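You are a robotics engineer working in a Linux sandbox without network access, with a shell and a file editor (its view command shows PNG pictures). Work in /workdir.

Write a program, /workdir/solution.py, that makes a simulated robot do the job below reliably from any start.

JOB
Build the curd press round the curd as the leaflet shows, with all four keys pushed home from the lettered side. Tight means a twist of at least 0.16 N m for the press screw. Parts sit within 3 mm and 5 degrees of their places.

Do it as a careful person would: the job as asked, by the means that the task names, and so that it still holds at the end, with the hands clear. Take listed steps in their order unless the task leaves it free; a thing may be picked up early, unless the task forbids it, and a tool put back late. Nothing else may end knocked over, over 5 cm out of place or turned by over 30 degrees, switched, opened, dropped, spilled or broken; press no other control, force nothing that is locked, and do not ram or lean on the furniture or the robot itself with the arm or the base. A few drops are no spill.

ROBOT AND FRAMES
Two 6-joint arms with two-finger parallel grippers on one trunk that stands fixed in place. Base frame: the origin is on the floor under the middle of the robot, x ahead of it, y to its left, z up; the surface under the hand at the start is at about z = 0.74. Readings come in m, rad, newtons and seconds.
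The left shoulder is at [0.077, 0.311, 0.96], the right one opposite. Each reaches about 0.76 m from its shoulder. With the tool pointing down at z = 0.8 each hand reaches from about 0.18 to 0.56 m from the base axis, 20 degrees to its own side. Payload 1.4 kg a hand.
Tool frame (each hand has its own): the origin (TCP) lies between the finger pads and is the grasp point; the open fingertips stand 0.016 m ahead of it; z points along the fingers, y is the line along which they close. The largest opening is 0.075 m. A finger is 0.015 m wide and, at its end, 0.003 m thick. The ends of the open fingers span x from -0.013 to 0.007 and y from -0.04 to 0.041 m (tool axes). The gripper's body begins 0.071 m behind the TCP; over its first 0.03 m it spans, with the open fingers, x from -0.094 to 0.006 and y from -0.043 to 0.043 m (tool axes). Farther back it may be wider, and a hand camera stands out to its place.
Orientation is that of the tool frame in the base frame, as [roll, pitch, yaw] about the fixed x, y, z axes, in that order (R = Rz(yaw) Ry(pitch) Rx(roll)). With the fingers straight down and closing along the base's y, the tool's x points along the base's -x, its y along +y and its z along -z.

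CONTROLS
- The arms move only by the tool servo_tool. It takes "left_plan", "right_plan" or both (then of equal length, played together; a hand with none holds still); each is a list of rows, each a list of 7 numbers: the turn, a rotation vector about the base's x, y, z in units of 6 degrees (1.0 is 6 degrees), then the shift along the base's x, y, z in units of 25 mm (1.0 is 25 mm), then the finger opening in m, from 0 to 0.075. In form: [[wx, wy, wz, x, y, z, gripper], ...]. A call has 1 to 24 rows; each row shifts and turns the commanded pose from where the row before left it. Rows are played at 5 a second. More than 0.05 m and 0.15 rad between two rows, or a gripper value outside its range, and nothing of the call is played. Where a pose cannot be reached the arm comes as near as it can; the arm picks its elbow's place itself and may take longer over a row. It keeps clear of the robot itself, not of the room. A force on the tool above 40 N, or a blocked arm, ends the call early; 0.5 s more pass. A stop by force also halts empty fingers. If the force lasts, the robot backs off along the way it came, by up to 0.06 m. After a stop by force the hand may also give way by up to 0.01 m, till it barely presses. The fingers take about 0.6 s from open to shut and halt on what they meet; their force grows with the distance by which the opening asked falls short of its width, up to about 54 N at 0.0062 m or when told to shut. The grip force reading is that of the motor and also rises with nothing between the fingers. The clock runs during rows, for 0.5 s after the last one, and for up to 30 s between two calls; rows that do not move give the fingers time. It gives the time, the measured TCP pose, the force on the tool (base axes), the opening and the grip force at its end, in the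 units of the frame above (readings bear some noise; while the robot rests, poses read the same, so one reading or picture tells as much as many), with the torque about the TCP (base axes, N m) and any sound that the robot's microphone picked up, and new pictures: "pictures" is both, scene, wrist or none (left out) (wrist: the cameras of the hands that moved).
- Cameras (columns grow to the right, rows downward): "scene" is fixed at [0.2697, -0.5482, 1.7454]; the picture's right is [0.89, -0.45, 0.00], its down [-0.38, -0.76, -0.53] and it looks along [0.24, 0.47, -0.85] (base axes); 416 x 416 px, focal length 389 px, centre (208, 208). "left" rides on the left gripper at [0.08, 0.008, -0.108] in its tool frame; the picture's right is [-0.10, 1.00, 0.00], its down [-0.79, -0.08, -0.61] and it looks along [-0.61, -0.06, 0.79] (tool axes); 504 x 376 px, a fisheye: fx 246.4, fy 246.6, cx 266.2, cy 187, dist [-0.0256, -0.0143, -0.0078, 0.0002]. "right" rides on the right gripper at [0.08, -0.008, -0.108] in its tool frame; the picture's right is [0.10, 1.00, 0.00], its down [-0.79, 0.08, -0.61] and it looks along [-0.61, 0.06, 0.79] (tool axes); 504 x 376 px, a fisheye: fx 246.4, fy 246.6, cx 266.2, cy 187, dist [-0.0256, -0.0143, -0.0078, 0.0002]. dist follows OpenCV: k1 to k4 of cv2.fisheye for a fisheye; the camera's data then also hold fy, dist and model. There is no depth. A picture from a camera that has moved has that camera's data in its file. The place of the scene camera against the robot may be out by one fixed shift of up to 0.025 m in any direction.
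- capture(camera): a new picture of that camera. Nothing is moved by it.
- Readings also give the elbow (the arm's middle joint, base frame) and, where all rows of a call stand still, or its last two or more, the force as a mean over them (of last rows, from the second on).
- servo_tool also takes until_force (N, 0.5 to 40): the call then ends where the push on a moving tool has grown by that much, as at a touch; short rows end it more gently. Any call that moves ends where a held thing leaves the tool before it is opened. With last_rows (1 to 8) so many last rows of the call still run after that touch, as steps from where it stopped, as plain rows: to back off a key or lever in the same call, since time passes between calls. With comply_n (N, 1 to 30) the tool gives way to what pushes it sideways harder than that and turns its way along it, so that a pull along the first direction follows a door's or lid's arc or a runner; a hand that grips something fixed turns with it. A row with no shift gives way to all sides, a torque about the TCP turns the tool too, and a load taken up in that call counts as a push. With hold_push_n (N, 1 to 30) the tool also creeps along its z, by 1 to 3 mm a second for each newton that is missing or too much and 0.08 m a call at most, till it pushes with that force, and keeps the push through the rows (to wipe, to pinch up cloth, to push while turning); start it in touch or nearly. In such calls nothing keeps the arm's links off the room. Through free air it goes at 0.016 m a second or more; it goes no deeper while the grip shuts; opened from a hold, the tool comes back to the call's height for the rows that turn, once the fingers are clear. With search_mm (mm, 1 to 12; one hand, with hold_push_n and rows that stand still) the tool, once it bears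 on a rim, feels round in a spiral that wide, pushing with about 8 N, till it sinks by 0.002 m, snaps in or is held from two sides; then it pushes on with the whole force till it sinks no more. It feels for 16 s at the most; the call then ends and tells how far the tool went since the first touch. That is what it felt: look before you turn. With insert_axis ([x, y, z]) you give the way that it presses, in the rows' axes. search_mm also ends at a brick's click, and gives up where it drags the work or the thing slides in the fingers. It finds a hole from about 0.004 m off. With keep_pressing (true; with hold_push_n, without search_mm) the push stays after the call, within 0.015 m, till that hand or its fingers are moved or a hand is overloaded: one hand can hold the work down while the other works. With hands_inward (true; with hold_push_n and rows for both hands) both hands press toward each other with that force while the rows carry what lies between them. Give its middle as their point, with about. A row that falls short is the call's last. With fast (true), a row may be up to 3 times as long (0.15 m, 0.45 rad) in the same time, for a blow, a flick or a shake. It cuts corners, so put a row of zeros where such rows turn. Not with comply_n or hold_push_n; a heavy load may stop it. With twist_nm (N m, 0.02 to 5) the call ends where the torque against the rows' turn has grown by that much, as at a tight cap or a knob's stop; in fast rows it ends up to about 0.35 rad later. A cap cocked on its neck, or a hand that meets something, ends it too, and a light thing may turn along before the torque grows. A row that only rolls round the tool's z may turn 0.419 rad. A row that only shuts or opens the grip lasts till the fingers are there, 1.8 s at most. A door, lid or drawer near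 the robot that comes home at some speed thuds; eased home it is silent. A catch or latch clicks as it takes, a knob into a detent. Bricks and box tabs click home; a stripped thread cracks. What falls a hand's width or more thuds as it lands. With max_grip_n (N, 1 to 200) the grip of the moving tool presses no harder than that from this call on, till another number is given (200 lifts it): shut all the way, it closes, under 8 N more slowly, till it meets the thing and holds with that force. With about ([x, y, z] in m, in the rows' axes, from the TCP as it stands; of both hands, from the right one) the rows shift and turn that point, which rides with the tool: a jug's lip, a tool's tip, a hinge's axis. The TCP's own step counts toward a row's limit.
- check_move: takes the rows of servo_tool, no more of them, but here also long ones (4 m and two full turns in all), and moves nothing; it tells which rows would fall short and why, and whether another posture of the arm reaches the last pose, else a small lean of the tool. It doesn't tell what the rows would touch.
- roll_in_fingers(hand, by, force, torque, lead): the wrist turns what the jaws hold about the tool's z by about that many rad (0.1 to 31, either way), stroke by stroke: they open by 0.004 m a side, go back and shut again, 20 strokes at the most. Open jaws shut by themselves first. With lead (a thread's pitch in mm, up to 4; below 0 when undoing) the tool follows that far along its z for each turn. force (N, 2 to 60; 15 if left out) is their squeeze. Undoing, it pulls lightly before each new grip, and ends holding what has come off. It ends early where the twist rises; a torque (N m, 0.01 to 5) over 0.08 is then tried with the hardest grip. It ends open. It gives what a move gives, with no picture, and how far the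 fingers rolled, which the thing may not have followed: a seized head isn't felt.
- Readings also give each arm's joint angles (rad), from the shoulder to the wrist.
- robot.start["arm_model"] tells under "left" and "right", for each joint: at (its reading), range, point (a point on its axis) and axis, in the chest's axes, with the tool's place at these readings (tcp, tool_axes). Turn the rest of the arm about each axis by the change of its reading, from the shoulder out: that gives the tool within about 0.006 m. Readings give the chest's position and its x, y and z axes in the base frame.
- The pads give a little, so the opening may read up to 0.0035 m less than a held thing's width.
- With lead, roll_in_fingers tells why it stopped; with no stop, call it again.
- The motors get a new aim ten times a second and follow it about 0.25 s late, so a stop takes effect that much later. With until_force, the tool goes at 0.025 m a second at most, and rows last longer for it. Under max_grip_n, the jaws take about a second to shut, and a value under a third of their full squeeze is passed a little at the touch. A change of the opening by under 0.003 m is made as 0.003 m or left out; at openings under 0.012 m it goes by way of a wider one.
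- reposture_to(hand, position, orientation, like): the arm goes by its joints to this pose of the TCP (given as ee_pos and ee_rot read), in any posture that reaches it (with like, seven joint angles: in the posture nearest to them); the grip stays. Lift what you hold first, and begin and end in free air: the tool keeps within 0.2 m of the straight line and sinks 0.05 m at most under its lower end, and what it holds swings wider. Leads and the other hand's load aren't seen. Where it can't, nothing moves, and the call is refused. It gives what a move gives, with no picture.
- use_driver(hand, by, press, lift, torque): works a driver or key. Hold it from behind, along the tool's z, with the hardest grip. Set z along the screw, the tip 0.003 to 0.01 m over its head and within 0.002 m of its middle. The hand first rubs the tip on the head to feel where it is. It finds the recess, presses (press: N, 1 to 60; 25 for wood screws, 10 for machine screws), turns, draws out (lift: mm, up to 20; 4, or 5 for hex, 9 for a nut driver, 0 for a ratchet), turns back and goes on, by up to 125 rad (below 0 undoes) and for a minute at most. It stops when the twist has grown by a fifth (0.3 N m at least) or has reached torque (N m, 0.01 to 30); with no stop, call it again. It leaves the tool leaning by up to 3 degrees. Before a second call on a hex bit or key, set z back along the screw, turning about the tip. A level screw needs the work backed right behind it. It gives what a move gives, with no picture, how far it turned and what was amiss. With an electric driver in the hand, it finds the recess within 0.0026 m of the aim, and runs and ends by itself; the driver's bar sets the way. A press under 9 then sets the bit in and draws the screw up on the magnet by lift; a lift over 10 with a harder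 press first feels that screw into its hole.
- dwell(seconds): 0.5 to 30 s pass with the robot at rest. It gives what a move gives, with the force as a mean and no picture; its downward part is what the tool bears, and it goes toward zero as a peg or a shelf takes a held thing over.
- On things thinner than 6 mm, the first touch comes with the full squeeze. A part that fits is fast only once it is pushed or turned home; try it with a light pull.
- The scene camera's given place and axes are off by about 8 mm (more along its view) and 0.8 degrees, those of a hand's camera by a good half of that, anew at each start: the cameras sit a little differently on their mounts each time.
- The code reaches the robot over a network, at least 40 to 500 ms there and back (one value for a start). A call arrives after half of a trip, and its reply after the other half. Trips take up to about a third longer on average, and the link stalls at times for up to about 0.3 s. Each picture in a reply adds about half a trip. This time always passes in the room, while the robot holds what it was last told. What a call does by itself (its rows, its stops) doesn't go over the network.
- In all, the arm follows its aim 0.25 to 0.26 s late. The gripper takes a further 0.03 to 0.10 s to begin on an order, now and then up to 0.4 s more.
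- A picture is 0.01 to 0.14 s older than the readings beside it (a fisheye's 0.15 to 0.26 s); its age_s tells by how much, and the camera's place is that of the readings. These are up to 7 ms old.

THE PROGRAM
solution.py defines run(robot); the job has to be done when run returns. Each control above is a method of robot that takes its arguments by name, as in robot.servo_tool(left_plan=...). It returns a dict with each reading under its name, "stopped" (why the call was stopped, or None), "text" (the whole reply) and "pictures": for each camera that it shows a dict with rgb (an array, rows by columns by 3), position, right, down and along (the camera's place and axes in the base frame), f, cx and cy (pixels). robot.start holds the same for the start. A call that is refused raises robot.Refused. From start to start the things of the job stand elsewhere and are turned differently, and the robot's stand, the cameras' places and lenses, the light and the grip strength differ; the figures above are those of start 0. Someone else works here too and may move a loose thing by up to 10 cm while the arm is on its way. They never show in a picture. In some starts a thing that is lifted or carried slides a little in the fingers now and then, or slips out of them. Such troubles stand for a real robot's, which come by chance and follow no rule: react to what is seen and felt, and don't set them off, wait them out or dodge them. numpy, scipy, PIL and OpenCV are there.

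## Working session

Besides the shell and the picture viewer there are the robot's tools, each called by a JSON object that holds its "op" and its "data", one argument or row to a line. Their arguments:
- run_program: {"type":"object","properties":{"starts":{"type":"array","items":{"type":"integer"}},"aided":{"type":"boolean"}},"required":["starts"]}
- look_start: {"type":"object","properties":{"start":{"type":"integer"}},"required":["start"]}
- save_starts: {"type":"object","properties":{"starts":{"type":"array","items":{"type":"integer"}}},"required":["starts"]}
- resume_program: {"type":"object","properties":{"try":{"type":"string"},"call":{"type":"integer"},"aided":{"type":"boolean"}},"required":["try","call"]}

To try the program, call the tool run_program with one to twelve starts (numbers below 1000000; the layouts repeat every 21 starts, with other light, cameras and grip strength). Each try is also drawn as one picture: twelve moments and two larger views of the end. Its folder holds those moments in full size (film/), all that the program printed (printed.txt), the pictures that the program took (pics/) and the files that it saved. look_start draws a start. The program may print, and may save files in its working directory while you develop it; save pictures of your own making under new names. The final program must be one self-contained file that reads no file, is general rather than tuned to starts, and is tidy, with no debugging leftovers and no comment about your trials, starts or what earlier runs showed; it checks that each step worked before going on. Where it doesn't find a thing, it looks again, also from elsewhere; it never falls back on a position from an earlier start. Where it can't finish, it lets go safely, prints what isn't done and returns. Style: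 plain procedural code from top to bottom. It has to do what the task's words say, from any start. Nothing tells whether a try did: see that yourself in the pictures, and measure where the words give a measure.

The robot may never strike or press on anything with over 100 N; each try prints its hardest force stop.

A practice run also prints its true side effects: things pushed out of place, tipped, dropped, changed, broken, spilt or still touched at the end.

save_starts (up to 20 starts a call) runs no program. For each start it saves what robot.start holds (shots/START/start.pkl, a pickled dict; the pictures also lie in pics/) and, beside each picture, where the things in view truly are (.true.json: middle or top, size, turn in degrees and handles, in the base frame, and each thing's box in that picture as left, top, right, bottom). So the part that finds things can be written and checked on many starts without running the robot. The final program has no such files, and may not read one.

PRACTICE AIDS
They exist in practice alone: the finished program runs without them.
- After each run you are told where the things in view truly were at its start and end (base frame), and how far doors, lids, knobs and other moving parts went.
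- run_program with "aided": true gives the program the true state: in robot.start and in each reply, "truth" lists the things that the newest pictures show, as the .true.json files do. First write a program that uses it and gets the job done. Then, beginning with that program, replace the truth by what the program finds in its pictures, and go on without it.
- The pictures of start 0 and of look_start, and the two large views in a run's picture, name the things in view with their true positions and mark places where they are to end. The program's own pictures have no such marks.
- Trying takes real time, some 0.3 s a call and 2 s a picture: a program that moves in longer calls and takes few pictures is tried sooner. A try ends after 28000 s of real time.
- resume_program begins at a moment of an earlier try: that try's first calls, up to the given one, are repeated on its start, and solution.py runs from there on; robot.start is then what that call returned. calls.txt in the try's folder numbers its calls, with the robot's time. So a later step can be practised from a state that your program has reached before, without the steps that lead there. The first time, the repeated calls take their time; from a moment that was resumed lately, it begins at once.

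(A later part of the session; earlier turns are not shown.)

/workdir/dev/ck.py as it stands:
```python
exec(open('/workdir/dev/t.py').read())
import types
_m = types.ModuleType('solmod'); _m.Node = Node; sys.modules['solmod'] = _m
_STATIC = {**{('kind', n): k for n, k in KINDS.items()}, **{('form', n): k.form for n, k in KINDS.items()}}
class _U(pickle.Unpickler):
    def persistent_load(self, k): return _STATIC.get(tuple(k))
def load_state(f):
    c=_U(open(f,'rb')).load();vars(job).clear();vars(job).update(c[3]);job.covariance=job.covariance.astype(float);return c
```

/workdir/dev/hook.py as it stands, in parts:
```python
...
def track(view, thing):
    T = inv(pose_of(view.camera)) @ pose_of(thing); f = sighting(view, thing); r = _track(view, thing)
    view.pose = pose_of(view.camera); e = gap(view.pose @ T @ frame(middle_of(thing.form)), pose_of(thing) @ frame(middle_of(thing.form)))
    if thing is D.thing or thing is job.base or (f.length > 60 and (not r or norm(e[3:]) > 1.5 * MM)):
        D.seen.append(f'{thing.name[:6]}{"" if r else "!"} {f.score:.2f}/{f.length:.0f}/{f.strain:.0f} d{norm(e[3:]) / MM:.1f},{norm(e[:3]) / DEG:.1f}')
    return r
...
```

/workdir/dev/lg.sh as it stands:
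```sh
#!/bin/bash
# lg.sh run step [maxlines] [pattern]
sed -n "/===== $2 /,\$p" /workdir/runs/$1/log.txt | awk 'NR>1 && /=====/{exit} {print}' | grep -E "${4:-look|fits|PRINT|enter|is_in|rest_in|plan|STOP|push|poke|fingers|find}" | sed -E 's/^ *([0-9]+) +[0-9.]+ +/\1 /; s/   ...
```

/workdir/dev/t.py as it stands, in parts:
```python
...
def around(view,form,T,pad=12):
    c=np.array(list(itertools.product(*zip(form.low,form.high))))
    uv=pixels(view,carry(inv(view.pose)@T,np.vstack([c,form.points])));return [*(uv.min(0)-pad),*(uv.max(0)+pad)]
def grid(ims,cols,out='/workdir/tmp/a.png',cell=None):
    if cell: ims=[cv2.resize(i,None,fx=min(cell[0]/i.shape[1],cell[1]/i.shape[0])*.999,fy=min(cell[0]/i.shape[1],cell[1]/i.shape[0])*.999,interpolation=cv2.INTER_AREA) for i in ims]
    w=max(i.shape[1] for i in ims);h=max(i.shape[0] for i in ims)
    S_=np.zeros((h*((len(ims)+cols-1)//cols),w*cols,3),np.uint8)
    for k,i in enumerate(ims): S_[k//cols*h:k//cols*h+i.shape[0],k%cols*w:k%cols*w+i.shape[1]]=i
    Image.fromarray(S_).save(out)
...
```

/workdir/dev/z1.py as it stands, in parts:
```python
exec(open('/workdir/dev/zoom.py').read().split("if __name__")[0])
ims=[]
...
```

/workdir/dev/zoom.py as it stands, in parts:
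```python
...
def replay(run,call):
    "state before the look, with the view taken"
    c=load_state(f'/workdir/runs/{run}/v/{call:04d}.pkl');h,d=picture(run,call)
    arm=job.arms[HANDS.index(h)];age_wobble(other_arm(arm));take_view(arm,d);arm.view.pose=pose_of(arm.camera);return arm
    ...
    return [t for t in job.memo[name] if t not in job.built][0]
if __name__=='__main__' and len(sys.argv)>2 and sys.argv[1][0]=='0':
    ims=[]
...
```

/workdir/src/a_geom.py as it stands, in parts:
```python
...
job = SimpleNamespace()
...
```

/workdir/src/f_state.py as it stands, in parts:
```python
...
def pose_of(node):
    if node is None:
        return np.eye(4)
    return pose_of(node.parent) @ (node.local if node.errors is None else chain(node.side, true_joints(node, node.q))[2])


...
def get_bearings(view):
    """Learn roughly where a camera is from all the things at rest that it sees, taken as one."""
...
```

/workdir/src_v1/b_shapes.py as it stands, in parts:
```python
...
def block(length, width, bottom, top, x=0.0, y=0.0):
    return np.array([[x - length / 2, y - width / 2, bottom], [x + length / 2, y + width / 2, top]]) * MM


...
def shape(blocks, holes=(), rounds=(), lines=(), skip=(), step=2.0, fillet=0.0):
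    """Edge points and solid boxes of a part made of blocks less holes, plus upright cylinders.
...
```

View /workdir/tmp/a.png

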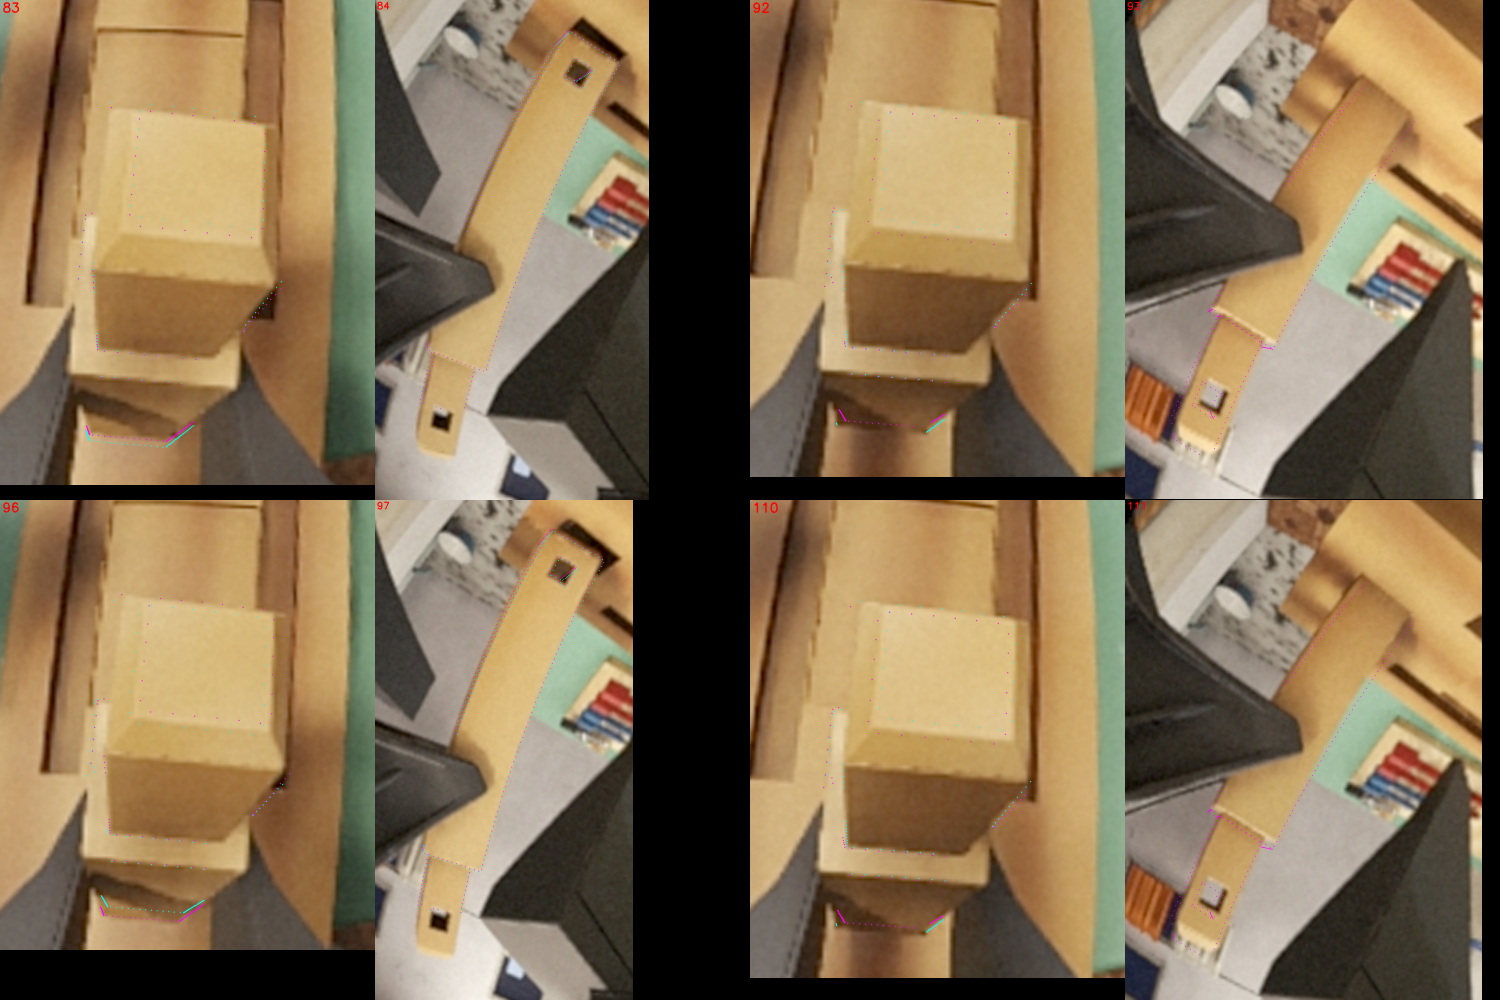

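```bash
cd /workdir && dev/lg.sh 016_start0 2 60 "look|fits|PRINT|enter|is_in|rest_in|plan|STOP|find" | sed -E 's/base [^|]*\| //'; echo; dev/lg.sh 016_start3 8 50 "look|fits|PRINT|enter|is_in|rest_in|plan|STOP|find" | sed -E 's/base [^|]*\| //' ; dev/lg.sh 016_start3 9; grep -a "find pad" runs/016_start3/log.txt
```

```text
33 plan plate left -0.27 direct pt [0. 0. 10.5] lean 6 skew 0 seat [420. -2. 782.]
35 look l plate! 0.19/799/23 d0.0,0.0 T d[-11. -18. -1.] tilt 0 yaw -88.0
36 PRINT Trying again: the plate is not where it was
38 look l base 0.77/281/2 d1.5,0.2 T d[-11. -18. -1.] tilt 0 yaw -88.0
38 find plate False 0.3 False
40 look l right 0.70/239/4 d1.9,0.2 | base 0.76/1067/2 d0.7,0.1 T d[-11. -18. -1.] tilt 0 yaw -88.0
40 find plate True 0.57 [381. 412. 756.]
40 plan plate left -0.15 direct pt [0. 0. 9.] lean 6 skew 0 seat [420. -2. 782.]
42 look l plate 0.77/786/1 d0.4,0.2 T d[15. -3. -1.] tilt 0 yaw -88.0
44 look l plate 0.74/894/3 d0.7,0.3 T d[15. -3. -1.] tilt 0 yaw -88.0
48 look l plate 0.74/870/0 d0.5,0.2 T d[14. -2. 1.] tilt 0 yaw -88.0
48 plan plate left -0.04 direct pt [1.07 -0.02 8.93] lean 6 skew 0 seat [420. -2. 782.]
51 look l plate 0.68/873/1 d0.2,0.2 T [4.2 3. 24.5] est [4.2 2.9 24.] tilt 4 yaw 180.0
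52 look r plate 0.62/269/5 d0.9,0.2 T [4.2 3. 24.5] est [4. 3.1 24.2] tilt 4 yaw 180.0
54 look l plate 0.73/876/1 d0.1,0.2 T [2.1 -0.6 13.5] est [1.5 -0.4 12.9] tilt 3 yaw 180.0
55 look r plate 0.58/281/2 d0.5,0.1 T [2.1 -0.6 13.5] est [1.5 -0.4 12.8] tilt 3 yaw 180.0
56 enter 1 foot [3.1 -1.1 5.3] rot [-0.2 -3.3 -0.] toe [3.2 -1.1 2.7] F [0. 0. 0.]
57 enter 2 foot [0.5 -1.4 5.7] rot [-0.4 -3.5 0.1] toe [0.6 -1.4 3.1] F [-1.6 0. -1.]
60 look l plate 0.74/870/0 d0.2,0.3 T [1.1 -0.9 13.5] est [1.5 -0.6 12.2] tilt 4 yaw 181.0
61 look r plate 0.60/276/2 d0.4,0.1 T [1.1 -0.9 13.5] est [1.5 -0.5 12.2] tilt 4 yaw 181.0
62 enter 1 foot [3.4 -0.5 5.7] rot [-0.4 -3.4 0.1] toe [3.4 -0.6 3.1] F [0. 0. 0.]
63 enter 2 foot [0.9 -1.1 5.6] rot [-0.6 -3. -0.] toe [1. -1.1 3.3] F [-1.6 0. -1.]
66 look l plate 0.72/871/0 d0.1,0.1 T [1.8 0.4 13.5] est [2. 0.5 12.7] tilt 3 yaw 181.0
67 look r plate 0.60/274/2 d0.4,0.1 T [1.8 0.4 13.5] est [1.9 0.6 12.9] tilt 3 yaw 181.0
68 enter 1 foot [4.3 0.7 6.] rot [-0.2 -3.5 -0.1] toe [4.3 0.7 3.3] F [0. 0. 0.]
69 enter 2 foot [-0. 1.4 5.6] rot [0. -3.1 0.1] toe [0. 1.3 3.2] F [-1.6 0. -1.]
72 look l plate 0.73/870/0 d0.1,0.2 T [1.8 0.4 13.5] est [1.9 0.1 12.6] tilt 3 yaw 181.0
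73 look r plate 0.61/276/2 d0.3,0.1 T [1.8 0.4 13.5] est [1.8 0.2 12.8] tilt 3 yaw 181.0
74 enter 1 foot [3.1 -0.2 3.6] rot [0. -3.1 0.2] toe [3.2 -0.3 1.2] F [0. 0. 0.]
75 enter 2 foot [0.1 -0.1 4.1] rot [0.1 -3.4 -0.1] toe [0.2 -0. 1.5] F [-1.6 0. -1.]
76 enter 2 foot [0.4 -0.4 4.] rot [0.1 -0.2 -0.] F [-0. 0. -1.5]
79 rest_in 2 foot [-1.4 -0.2 4.2] rot [-0. 0.3 -0.2] F [0. 0. -1.]
80 look l plate 0.78/758/0 d0.0,0.0 T [-2. -0.7 6.5] est [-2.3 -0.8 6.] tilt 0 yaw 180.0
81 look r plate 0.51/263/1 d0.3,0.1 T [-2. -0.7 6.5] est [-2.3 -0.9 5.8] tilt 0 yaw 180.0
81 is_in True foot [-2.3 -0.8 3.3] rot [0.1 0.4 -0.3]
84 look l plate 0.75/721/0 d0.4,0.5 T [-2. -0.7 5.5] est [-2.5 -0.6 5.7] tilt 0 yaw 180.0
85 look r plate 0.55/409/1 d0.4,0.2 T [-2. -0.7 5.5] est [-2.3 -0.7 5.4] tilt 0 yaw 180.0
85 fits False foot [-2.3 -0.6 2.9] rot [0.3 0.5 -0.1]
85 PRINT Trying again: the plate has not stayed in its place
85 plan plate right -0.0 direct pt [0. 0. 9.] lean 1 skew 0 seat [421. -3. 782.]
88 look r plate 0.71/685/4 d0.8,0.6 T [-2. -0.7 5.5] est [-2.3 -0.7 5.3] tilt 0 yaw 180.0
90 look r plate 0.73/776/7 d1.2,0.4 T [-2. -0.7 5.5] est [-2.2 -0.6 5.3] tilt 0 yaw 180.0
94 look r plate 0.78/825/0 d0.3,0.3 T [-1.3 0.5 29.5] est [-1.3 0.3 27.5] tilt 0 yaw 180.0
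94 plan plate right -0.02 direct pt [-0.29 -0.01 9.67] lean 1 skew 0 seat [421. -3. 782.]
97 look r plate 0.74/826/0 d0.1,0.0 T [2.1 -0.6 23.5] est [2.7 -0.4 22.1] tilt 3 yaw 181.0
98 look l plate 0.66/330/5 d0.9,0.3 T [2.1 -0.6 23.5] est [2.7 -0.5 22.] tilt 3 yaw 181.0
100 look r plate 0.76/826/0 d0.0,0.0 T [3.7 0.9 15.5] est [3.8 1.2 15.] tilt 3 yaw 181.0
101 look l plate 0.66/332/5 d0.7,0.1 T [3.7 0.9 15.5] est [3.8 1.1 14.8] tilt 3 yaw 181.0
102 enter 1 foot [1.9 -0.9 3.] rot [0. -3.4 -0.2] toe [2. -0.7 0.4] F [0. 0. 0.]
103 enter 2 foot [-1. -1.5 1.3] rot [0.1 -3.1 -0.1] toe [-0.9 -1.4 -1.1] F [-1.6 -0. -1.]
104 enter 2 foot [0.8 -0.4 0.3] rot [0. 0.1 0.1] F [-0. 0. -1.5]
105 rest_in 2 foot [0.4 -0.7 -0.1] rot [0.2 0.2 0.] F [0. 0. -1.]
106 look r plate 0.72/718/1 d0.1,0.3 T [0.9 0.2 3.5] est [0.5 0. 2.8] tilt 0 yaw 181.0
107 look l plate 0.65/264/5 d0.7,0.4 T [0.9 0.2 3.5] est [0.2 -0.1 3.2] tilt 0 yaw 181.0
107 is_in True foot [0.2 -0.1 0.7] rot [-0.3 0.1 -0.2]
110 look r plate 0.71/695/4 d1.6,1.9 T [0.9 0.2 2.5] est [-0.5 -0.3 4.4] tilt 0 yaw 181.0
111 look l plate 0.62/378/28 d1.4,1.6 T [0.9 0.2 2.5] est [-0.3 -0.1 3.1] tilt 0 yaw 181.0
111 fits True foot [-0.4 -0.2 0.6] rot [-1.1 1.1 -0.2]

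89 plan follower left -0.01 direct pt [0. 0. 22.] lean 12 skew 0 seat [421. -1. 833.]
91 look l follow! 0.60/722/64 d0.0,0.0 T [-16.9 185. -19.4] est [-16.5 183.6 -24.5] tilt 0 yaw 194.0
92 PRINT Trying again: the follower is not where it was
94 look l left t 0.88/110/2 d1.7,0.2 | right 0.68/293/11 d1.5,0.4 | base 0.78/1107/7 d1.0,0.2 T [-17. 185. -19.] est [-15.3 183.8 -23.8] tilt 0 yaw 194.0
94 find follower False 0.45 False
96 look l right 0.57/69/2 d2.6,0.2 | base 0.80/307/5 d0.9,0.1 T [-16.8 185. -19.2] est [-14.8 183.6 -24.2] tilt 0 yaw 194.0
96 find follower True 0.6 [455. 181. 766.]
96 plan follower left -0.0 direct pt [0. 0. 22.] lean 6 skew 0 seat [421. -1. 833.]
98 look l follow 0.81/798/15 d0.5,1.0 T [-16.9 185. -19.1] est [-13.9 185. -17.9] tilt 0 yaw 194.0
100 look l follow 0.77/847/3 d0.1,0.3 T [-16.9 185. -19.1] est [-13.9 184.9 -17.9] tilt 0 yaw 194.0
106 look l follow 0.74/815/2 d0.8,0.8 T [-15.5 184.2 4.] est [-12.1 184.3 3.7] tilt 0 yaw 194.0
106 plan follower left -0.0 direct pt [0.59 0.34 21.1] lean 5 skew 0 seat [420. -0. 833.]
110 look l follow 0.64/823/33 d0.8,1.5 T [-0.2 -1.4 97.5] est [-0.2 -1.8 98.8] tilt 5 yaw 2.0
111 look r follow 0.73/286/6 d0.6,0.2 T [-0.2 -1.4 97.5] est [0.1 -1.7 99.1] tilt 5 yaw 2.0
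113 look l follow 0.67/815/12 d0.1,0.6 T [1.1 -2.1 87.5] est [1.2 -1.6 88.3] tilt 6 yaw 1.0
114 look r plate! 0.35/104/0 d0.0,0.0 | follow 0.64/279/8 d0.7,0.4 T [1.1 -2.1 87.5] est [1.3 -1.5 88.9] tilt 6 yaw 1.0
115 enter 1 foot [2.8 -2.4 16.1] rot [-4.9 -3. -0.2] toe [3. -2.5 11.3] F [0. 0. 0.]
116 enter 2 foot [-14.8 10.4 4.6] rot [-2.8 -0.1 0.3] toe [-15. 10.2 3.1] F [-1.3 1.3 -1.]
117 enter 2 foot [-7.4 3.6 1.4] rot [0.6 1.4 -0.1] F [0. -0. -1.5]
118 rest_in 2 foot [-3.5 1. 0.8] rot [0.2 0.7 -0.3] F [0. 0. -1.1]
119 look l follow 0.72/728/5 d1.0,0.7 T [-3.5 -0.1 62.5] est [-3.2 -0.1 63.6] tilt 0 yaw 0.0
120 look r plate! 0.31/105/1 d0.0,0.0 | follow 0.64/253/3 d0.7,0.2 T [-3.5 -0.1 63.5] est [-3.1 0. 64.3] tilt 0 yaw 0.0
120 is_in True foot [-3.2 -0.1 0.8] rot [-0.6 0.5 -0.]
123 look l follow 0.78/703/0 d0.3,0.7 T [-3.5 -0.2 63.5] est [-3.1 -0.2 64.4] tilt 0 yaw 0.0
124 look r plate! 0.26/106/2 d0.0,0.0 | follow 0.64/427/5 d0.8,0.5 T [-3.5 -0.2 63.5] est [-2.9 -0.1 65.1] tilt 0 yaw 0.0
124 fits False foot [-3.1 -0.1 1.6] rot [-0.3 0.5 -0.5]
124 PRINT Trying again: the follower has not stayed in its place
124 plan follower left -0.0 direct pt [0. 0. 22.] lean 5 skew 0 seat [420. -0. 833.]
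126 look l follow 0.77/726/4 d0.2,0.3 T [-3.5 -0.2 63.5] est [-3. -0.1 65.1] tilt 0 yaw 0.0
128 look l follow 0.77/844/2 d0.6,0.2 T [-3.5 -0.2 63.5] est [-3. -0.1 65.1] tilt 0 yaw 0.0
132 look l follow 0.70/807/2 d1.3,1.1 T [-2.6 0. 86.5] est [-3.2 0. 85.5] tilt 0 yaw 0.0
132 plan follower left -0.0 direct pt [0.08 0.1 23.52] lean 5 skew 0 seat [420. -0. 833.]
135 look l follow 0.64/820/17 d1.1,0.8 T [0.8 -1.2 97.5] est [1. -1.5 98.1] tilt 5 yaw 0.0
136 look r plate! 0.28/106/1 d0.0,0.0 | follow 0.74/294/5 d1.1,0.3 T [0.8 -1.2 97.5] est [1.2 -1.4 99.] tilt 5 yaw 0.0
138 look l follow 0.65/819/3 d0.2,0.1 T [0.8 -1.1 85.5] est [0.8 -1.4 87.7] tilt 5 yaw 0.0
139 look r plate! 0.41/104/1 d0.0,0.0 | follow 0.67/294/3 d0.2,0.3 T [0.8 -1.1 85.5] est [0.8 -1.5 87.8] tilt 5 yaw 0.0
140 enter 1 foot [2.7 -2. 16.] rot [-5. -3. -0.1] toe [2.9 -2.1 11.2] F [0. 0. 0.]
141 enter 2 foot [-14.2 11.2 5.6] rot [-2.6 -0.3 0.6] toe [-14.5 10.7 4.] F [-1.3 1.3 -1.]
142 enter 2 foot [-5.3 2.9 1.5] rot [0.4 1.1 0.2] F [0. 0. -1.5]
143 rest_in 2 foot [-3.3 1.4 0.7] rot [0.2 0.7 -0.] F [0. 0. -1.1]
144 look l follow 0.72/799/3 d0.8,0.6 T [-3. 2. 62.5] est [-2.5 1.2 63.7] tilt 0 yaw 0.0
145 look r plate! 0.31/106/0 d0.0,0.0 | follow 0.65/269/3 d0.9,0.3 T [-3. 2. 62.5] est [-2.4 1.4 64.4] tilt 0 yaw 0.0
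145 is_in True foot [-2.5 1.2 0.9] rot [-0.5 0.5 0.2]
148 look l follow 0.77/704/1 d0.6,0.8 T [-2.8 1. 63.5] est [-2.9 1.3 64.3] tilt 0 yaw 0.0
149 look r follow 0.67/419/9 d1.0,0.6 T [-2.8 1. 63.5] est [-2.6 1.4 65.2] tilt 0 yaw 0.0
149 fits False foot [-2.8 1.3 1.7] rot [-0.4 0.6 -0.1]
149 PRINT Trying again: the follower has not stayed in its place
149 plan follower left -0.0 direct pt [0. 0. 22.] lean 5 skew 0 seat [420. -0. 833.]
151 look l follow 0.77/775/7 d0.7,0.3 T [-2.8 1. 63.5] est [-2.5 1.3 65.1] tilt 0 yaw 0.0
153 look l follow 0.77/856/4 d0.7,0.3 T [-2.8 1. 63.5] est [-2.6 1.3 65.1] tilt 0 yaw 0.0
166 PRINT Trying again: no hand can take the pad to its place
166 PRINT Trying again: no hand can take the pad to its place
166 PRINT Trying again: no hand can take the pad to its place
166 PRINT Trying again: no hand can take the pad to its place
166 PRINT The press is not finished: the pad could not be put in its place
  12   17.8 find pad True 0.67 [655. 276. 749.]
```

```bash
cd /workdir && dev/lg.sh 016_start0 2 70 "move|enter|push|rest_in" | sed -n '6,42p'; grep -h "move" runs/016_start*/log.txt | sed -E 's/.*move (.) at.*len ([0-9]+) err \[(.*)\] w.*/\1 \2 \3/' | awk '{k=$1 ($2<60?"s":"l"); n[k]++; for(i=3;i<6;i++){m[k,i]+=$i; q[k,i]+=$i*$i}} END{for(k in n){printf "%s %d",k,n[k]; for(i=3;i<6;i++) printf "  %.2f±%.2f", m[k,i]/n[k], sqrt(q[k,i]/n[k]); print ""}}'
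```

```text
43 move l at [382. 408. 788.] len 27 err [0.8 -1. 0.6] w 66.0
45 move l at [381. 412. 769.] len 19 err [-0. 0.7 -0.3] w 66.0
46 fingers l 0.0 -> 56.4 F 53.7 moved [-0.2 -0.1 0.]
47 move l at [380. 412. 793.] len 25 err [-0.7 0.5 -0.9] w 56.4
49 move l at [425. -3. 823.] len 418 err [2.6 -0.6 1.1] w 56.4
50 move r at [393. -197. 835.] len 319 err [-0.6 -0.5 -0.5] w 75.1
53 move l at [421. -2. 811.] len 12 err [-1.1 0.2 -0.2] w 56.4
56 enter 1 foot [3.1 -1.1 5.3] rot [-0.2 -3.3 -0.] toe [3.2 -1.1 2.7] F [0. 0. 0.]
57 enter 2 foot [0.5 -1.4 5.7] rot [-0.4 -3.5 0.1] toe [0.6 -1.4 3.1] F [-1.6 0. -1.]
59 move l at [422. -2. 810.] len 4 err [-1. 0.7 -1.3] w 56.4
62 enter 1 foot [3.4 -0.5 5.7] rot [-0.4 -3.4 0.1] toe [3.4 -0.6 3.1] F [0. 0. 0.]
63 enter 2 foot [0.9 -1.1 5.6] rot [-0.6 -3. -0.] toe [1. -1.1 3.3] F [-1.6 0. -1.]
65 move l at [423. -2. 811.] len 2 err [-0.3 -0.1 -0.3] w 56.4
68 enter 1 foot [4.3 0.7 6.] rot [-0.2 -3.5 -0.1] toe [4.3 0.7 3.3] F [0. 0. 0.]
69 enter 2 foot [-0. 1.4 5.6] rot [0. -3.1 0.1] toe [0. 1.3 3.2] F [-1.6 0. -1.]
71 move l at [422. -3. 811.] len 5 err [-0.2 0.4 -0.5] w 56.4
74 enter 1 foot [3.1 -0.2 3.6] rot [0. -3.1 0.2] toe [3.2 -0.3 1.2] F [0. 0. 0.]
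75 enter 2 foot [0.1 -0.1 4.1] rot [0.1 -3.4 -0.1] toe [0.2 -0. 1.5] F [-1.6 0. -1.]
76 enter 2 foot [0.4 -0.4 4.] rot [0.1 -0.2 -0.] F [-0. 0. -1.5]
77 push 1 foot [0.1 -0.4 3.2] rot [-0. -0.1 -0.1] F [0. 0. 0.]
78 push 7 foot [0.6 0.5 4.1] rot [0.1 -0.4 0.1] F [-0. 0. -1.5]
79 rest_in 2 foot [-1.4 -0.2 4.2] rot [-0. 0.3 -0.2] F [0. 0. -1.]
82 fingers l 66.0 -> 66.3 F 0.0 moved [-0. 0.5 -0.3]
83 move l at [414. -1. 845.] len 45 err [-0.7 0.3 -3.4] w 66.3
86 move l at [292. 450. 1002.] len 492 err [1.8 0. 2.3] w 66.3
87 move r at [418. -2. 848.] len 197 err [-1.3 0.6 -1.1] w 66.0
89 move r at [419. -2. 822.] len 25 err [-0.1 0.7 -0.1] w 66.0
91 move r at [419. -2. 804.] len 17 err [0.2 0.3 0.2] w 66.0
92 fingers r 0.0 -> 56.4 F 53.8 moved [-0.2 0.6 0.2]
93 move r at [419. -2. 827.] len 25 err [0.8 -0.2 -2.5] w 56.4
95 move r at [423. -4. 821.] len 5 err [0.5 -0.8 -1.6] w 56.4
96 move l at [386. 178. 841.] len 331 err [-0.3 -0.4 2.5] w 75.1
99 move r at [424. -2. 815.] len 9 err [1.8 0.7 2.2] w 56.4
102 enter 1 foot [1.9 -0.9 3.] rot [0. -3.4 -0.2] toe [2. -0.7 0.4] F [0. 0. 0.]
103 enter 2 foot [-1. -1.5 1.3] rot [0.1 -3.1 -0.1] toe [-0.9 -1.4 -1.1] F [-1.6 -0. -1.]
104 enter 2 foot [0.8 -0.4 0.3] rot [0. 0.1 0.1] F [-0. 0. -1.5]
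105 rest_in 2 foot [0.4 -0.7 -0.1] rot [0.2 0.2 0.] F [0. 0. -1.]
40l 1  0.00±0.00  0.00±0.00  0.00±0.00
149l 1  0.00±0.00  0.00±0.00  0.00±0.00
58l 1  0.00±0.00  0.00±0.00  35.00±35.00
86l 1  0.00±0.00  0.00±0.00  63.00±63.00
63l 1  0.00±0.00  0.00±0.00  66.00±66.00
317l 1  0.00±0.00  0.00±0.00  0.00±0.00
91l 2  0.00±0.00  0.00±0.00  17.50±24.75
322l 1  0.00±0.00  0.00±0.00  27.00±27.00
201l 1  0.00±0.00  0.00±0.00  0.00±0.00
281l 1  0.00±0.00  0.00±0.00  35.00±35.00
36l 1  0.00±0.00  0.00±0.00  69.40±69.40
160l 1  0.00±0.00  0.00±0.00  0.00±0.00
132l 3  0.00±0.00  0.00±0.00  0.00±0.00
276l 1  0.00±0.00  0.00±0.00  0.00±0.00
108l 1  0.00±0.00  0.00±0.00  66.00±66.00
92l 1  0.00±0.00  0.00±0.00  0.00±0.00
rl 121  -0.01±1.52  -0.04±1.20  0.28±3.36
70l 1  0.00±0.00  0.00±0.00  0.00±0.00
156l 1  0.00±0.00  0.00±0.00  0.00±0.00
277l 1  0.00±0.00  0.00±0.00  19.00±19.00
133l 1  0.00±0.00  0.00±0.00  0.00±0.00
93l 1  0.00±0.00  0.00±0.00  63.00±63.00
42l 1  0.00±0.00  0.00±0.00  0.00±0.00
184l 1  0.00±0.00  0.00±0.00  19.00±19.00
161l 1  0.00±0.00  0.00±0.00  19.00±19.00
65l 2  0.00±0.00  0.00±0.00  17.50±24.75
ls 194  -0.01±1.28  0.04±1.11  -0.34±3.11
38l 1  0.00±0.00  0.00±0.00  0.00±0.00
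20l 1  0.00±0.00  0.00±0.00  0.00±0.00
89l 1  0.00±0.00  0.00±0.00  35.00±35.00
140l 1  0.00±0.00  0.00±0.00  49.00±49.00
67l 1  0.00±0.00  0.00±0.00  0.00±0.00
186l 1  0.00±0.00  0.00±0.00  25.00±25.00
44l 1  0.00±0.00  0.00±0.00  0.00±0.00
163l 1  0.00±0.00  0.00±0.00  41.00±41.00
72l 1  0.00±0.00  0.00±0.00  0.00±0.00
39l 3  0.00±0.00  0.00±0.00  0.00±0.00
21l 2  0.00±0.00  0.00±0.00  0.00±0.00
285l 1  0.00±0.00  0.00±0.00  0.00±0.00
68l 2  0.00±0.00  0.00±0.00  33.00±46.67
229l 1  0.00±0.00  0.00±0.00  19.00±19.00
192l 1  0.00±0.00  0.00±0.00  23.00±23.00
74l 1  0.00±0.00  0.00±0.00  0.00±0.00
305l 1  0.00±0.00  0.00±0.00  0.00±0.00
46l 1  0.00±0.00  0.00±0.00  0.00±0.00
171l 1  0.00±0.00  0.00±0.00  0.00±0.00
166l 2  0.00±0.00  0.00±0.00  22.50±22.51
102l 1  0.00±0.00  0.00±0.00  0.00±0.00
121l 2  0.00±0.00  0.00±0.00  20.50±28.99
30l 2  0.00±0.00  0.00±0.00  69.40±69.40
307l 1  0.00±0.00  0.00±0.00  19.00±19.00
293l 1  0.00±0.00  0.00±0.00  41.00±41.00
139l 1  0.00±0.00  0.00±0.00  63.00±63.00
rs 165  0.06±1.78  -0.00±1.13  -0.03±3.96
ll 127  0.06±1.34  -0.12±1.11  0.63±1.94
103l 2  0.00±0.00  0.00±0.00  17.50±24.75
168l 1  0.00±0.00  0.00±0.00  0.00±0.00
150l 1  0.00±0.00  0.00±0.00  23.00±23.00
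26l 2  0.00±0.00  0.00±0.00  0.00±0.00
122l 3  0.00±0.00  0.00±0.00  39.00±41.48
238l 1  0.00±0.00  0.00±0.00  0.00±0.00
82l 2  0.00±0.00  0.00±0.00  44.50±49.42
31l 2  0.00±0.00  0.00±0.00  69.40±69.40
60l 1  0.00±0.00  0.00±0.00  35.00±35.00
32l 1  0.00±0.00  0.00±0.00  69.40±69.40
146l 1  0.00±0.00  0.00±0.00  41.00±41.00
104l 1  0.00±0.00  0.00±0.00  0.00±0.00
123l 1  0.00±0.00  0.00±0.00  23.00±23.00
78l 1  0.00±0.00  0.00±0.00  0.00±0.00
20s 1  0.00±0.00  0.00±0.00  0.00±0.00
267l 1  0.00±0.00  0.00±0.00  19.00±19.00
366l 1  0.00±0.00  0.00±0.00  19.00±19.00
105l 1  0.00±0.00  0.00±0.00  0.00±0.00
56l 1  0.00±0.00  0.00±0.00  23.00±23.00
175l 1  0.00±0.00  0.00±0.00  0.00±0.00
124l 1  0.00±0.00  0.00±0.00  0.00±0.00
57l 1  0.00±0.00  0.00±0.00  35.00±35.00
29l 1  0.00±0.00  0.00±0.00  69.40±69.40
22s 2  0.00±0.00  0.00±0.00  0.00±0.00
130l 1  0.00±0.00  0.00±0.00  0.00±0.00
34l 1  0.00±0.00  0.00±0.00  69.40±69.40
148l 3  0.00±0.00  0.00±0.00  29.83±39.94
```

```bash
cd /workdir && cat > dev/z2.py <<'E'
exec(open('/workdir/dev/zoom.py').read().split("if __name__")[0])
ims=[]
for run,c in (('016_start4',83),('016_start4',84),('016_start0',55),('016_start0',80),('016_start0',81),('016_start0',85)):
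    arm=replay(run,c);v=arm.view;get_bearings(v);track(v,job.base);v.pose=pose_of(v.camera)
    F=shape([block(120,90,-5,10)]);b=np.maximum(np.array(around(v,F,pose_of(job.base),2)),0).astype(int)
    im=cv2.resize(v.rgb[b[1]:b[3],b[0]:b[2]],None,fx=6,fy=6,interpolation=cv2.INTER_CUBIC);im=((im/255.)**.7*255).astype(np.uint8)
    ims.append(im)
grid(ims,3,cell=(500,450))
E
python3 dev/z2.py; for s in 2 3; do dev/lg.sh 016_start$s 2 14 "enter|rest_in|fits|plan" ; done
```

```text
36 plan plate left -0.24 direct pt [0. 0. 10.5] lean 6 skew 0 seat [421. -18. 782.]
44 plan plate left -0.0 direct pt [0.44 -0.02 10.99] lean 6 skew 0 seat [421. -18. 782.]
53 enter 1 foot [3.5 -1.1 5.3] rot [0.2 -3.3 -0.3] toe [3.6 -0.8 2.7] F [0. 0. 0.]
54 enter 2 foot [-17.9 2.9 2.1] rot [0.3 0.6 -0.1] toe [-17.9 3. 2.6] F [-1.6 0. -1.]
62 enter 1 foot [3.2 0.6 2.2] rot [-0. -3. 0.1] toe [3.2 0.5 -0.2] F [0. 0. 0.]
63 enter 2 foot [-0.1 0.3 2.6] rot [-0.2 -3.4 0.1] toe [0. 0.2 -0.] F [-1.6 0. -1.]
64 enter 2 foot [-0.6 1.3 0.1] rot [-0. 0.1 -0.1] F [-0. -0. -1.5]
65 rest_in 2 foot [0.6 0.8 0.2] rot [-0.1 -0.1 -0.1] F [-0. -0. -1.]
71 fits True foot [0.3 0.4 -0.] rot [0.5 0.8 0.2]
32 plan plate left -0.22 direct pt [0. 0. 10.5] lean 6 skew 0 seat [421. -2. 782.]
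41 plan plate left -0.0 direct pt [-0.77 0.07 10.82] lean 6 skew 0 seat [421. -2. 782.]
51 enter 1 foot [3. -0.3 5.7] rot [-0.1 -3.2 -0.] toe [3.1 -0.3 3.2] F [0. 0. 0.]
52 enter 2 foot [-17.7 2.7 3.3] rot [0.6 0.4 -0.2] toe [-17.7 2.9 3.6] F [-1.6 -0. -1.]
57 enter 1 foot [3.3 0.9 4.4] rot [0.1 -3.1 0.3] toe [3.4 0.7 2.1] F [0. 0. 0.]
58 enter 2 foot [-0.4 1. 2.7] rot [0.1 -3.1 0.] toe [-0.4 1. 0.4] F [-1.6 -0. -1.]
59 enter 2 foot [-0. 0.5 0.8] rot [0.1 0.4 0.1] F [0. -0. -1.5]
60 rest_in 2 foot [0.1 0.9 0.7] rot [-0. 0. 0.2] F [0. 0. -1.]
66 fits True foot [0.5 0.3 -0.1] rot [-0.3 0.7 -0.4]
```

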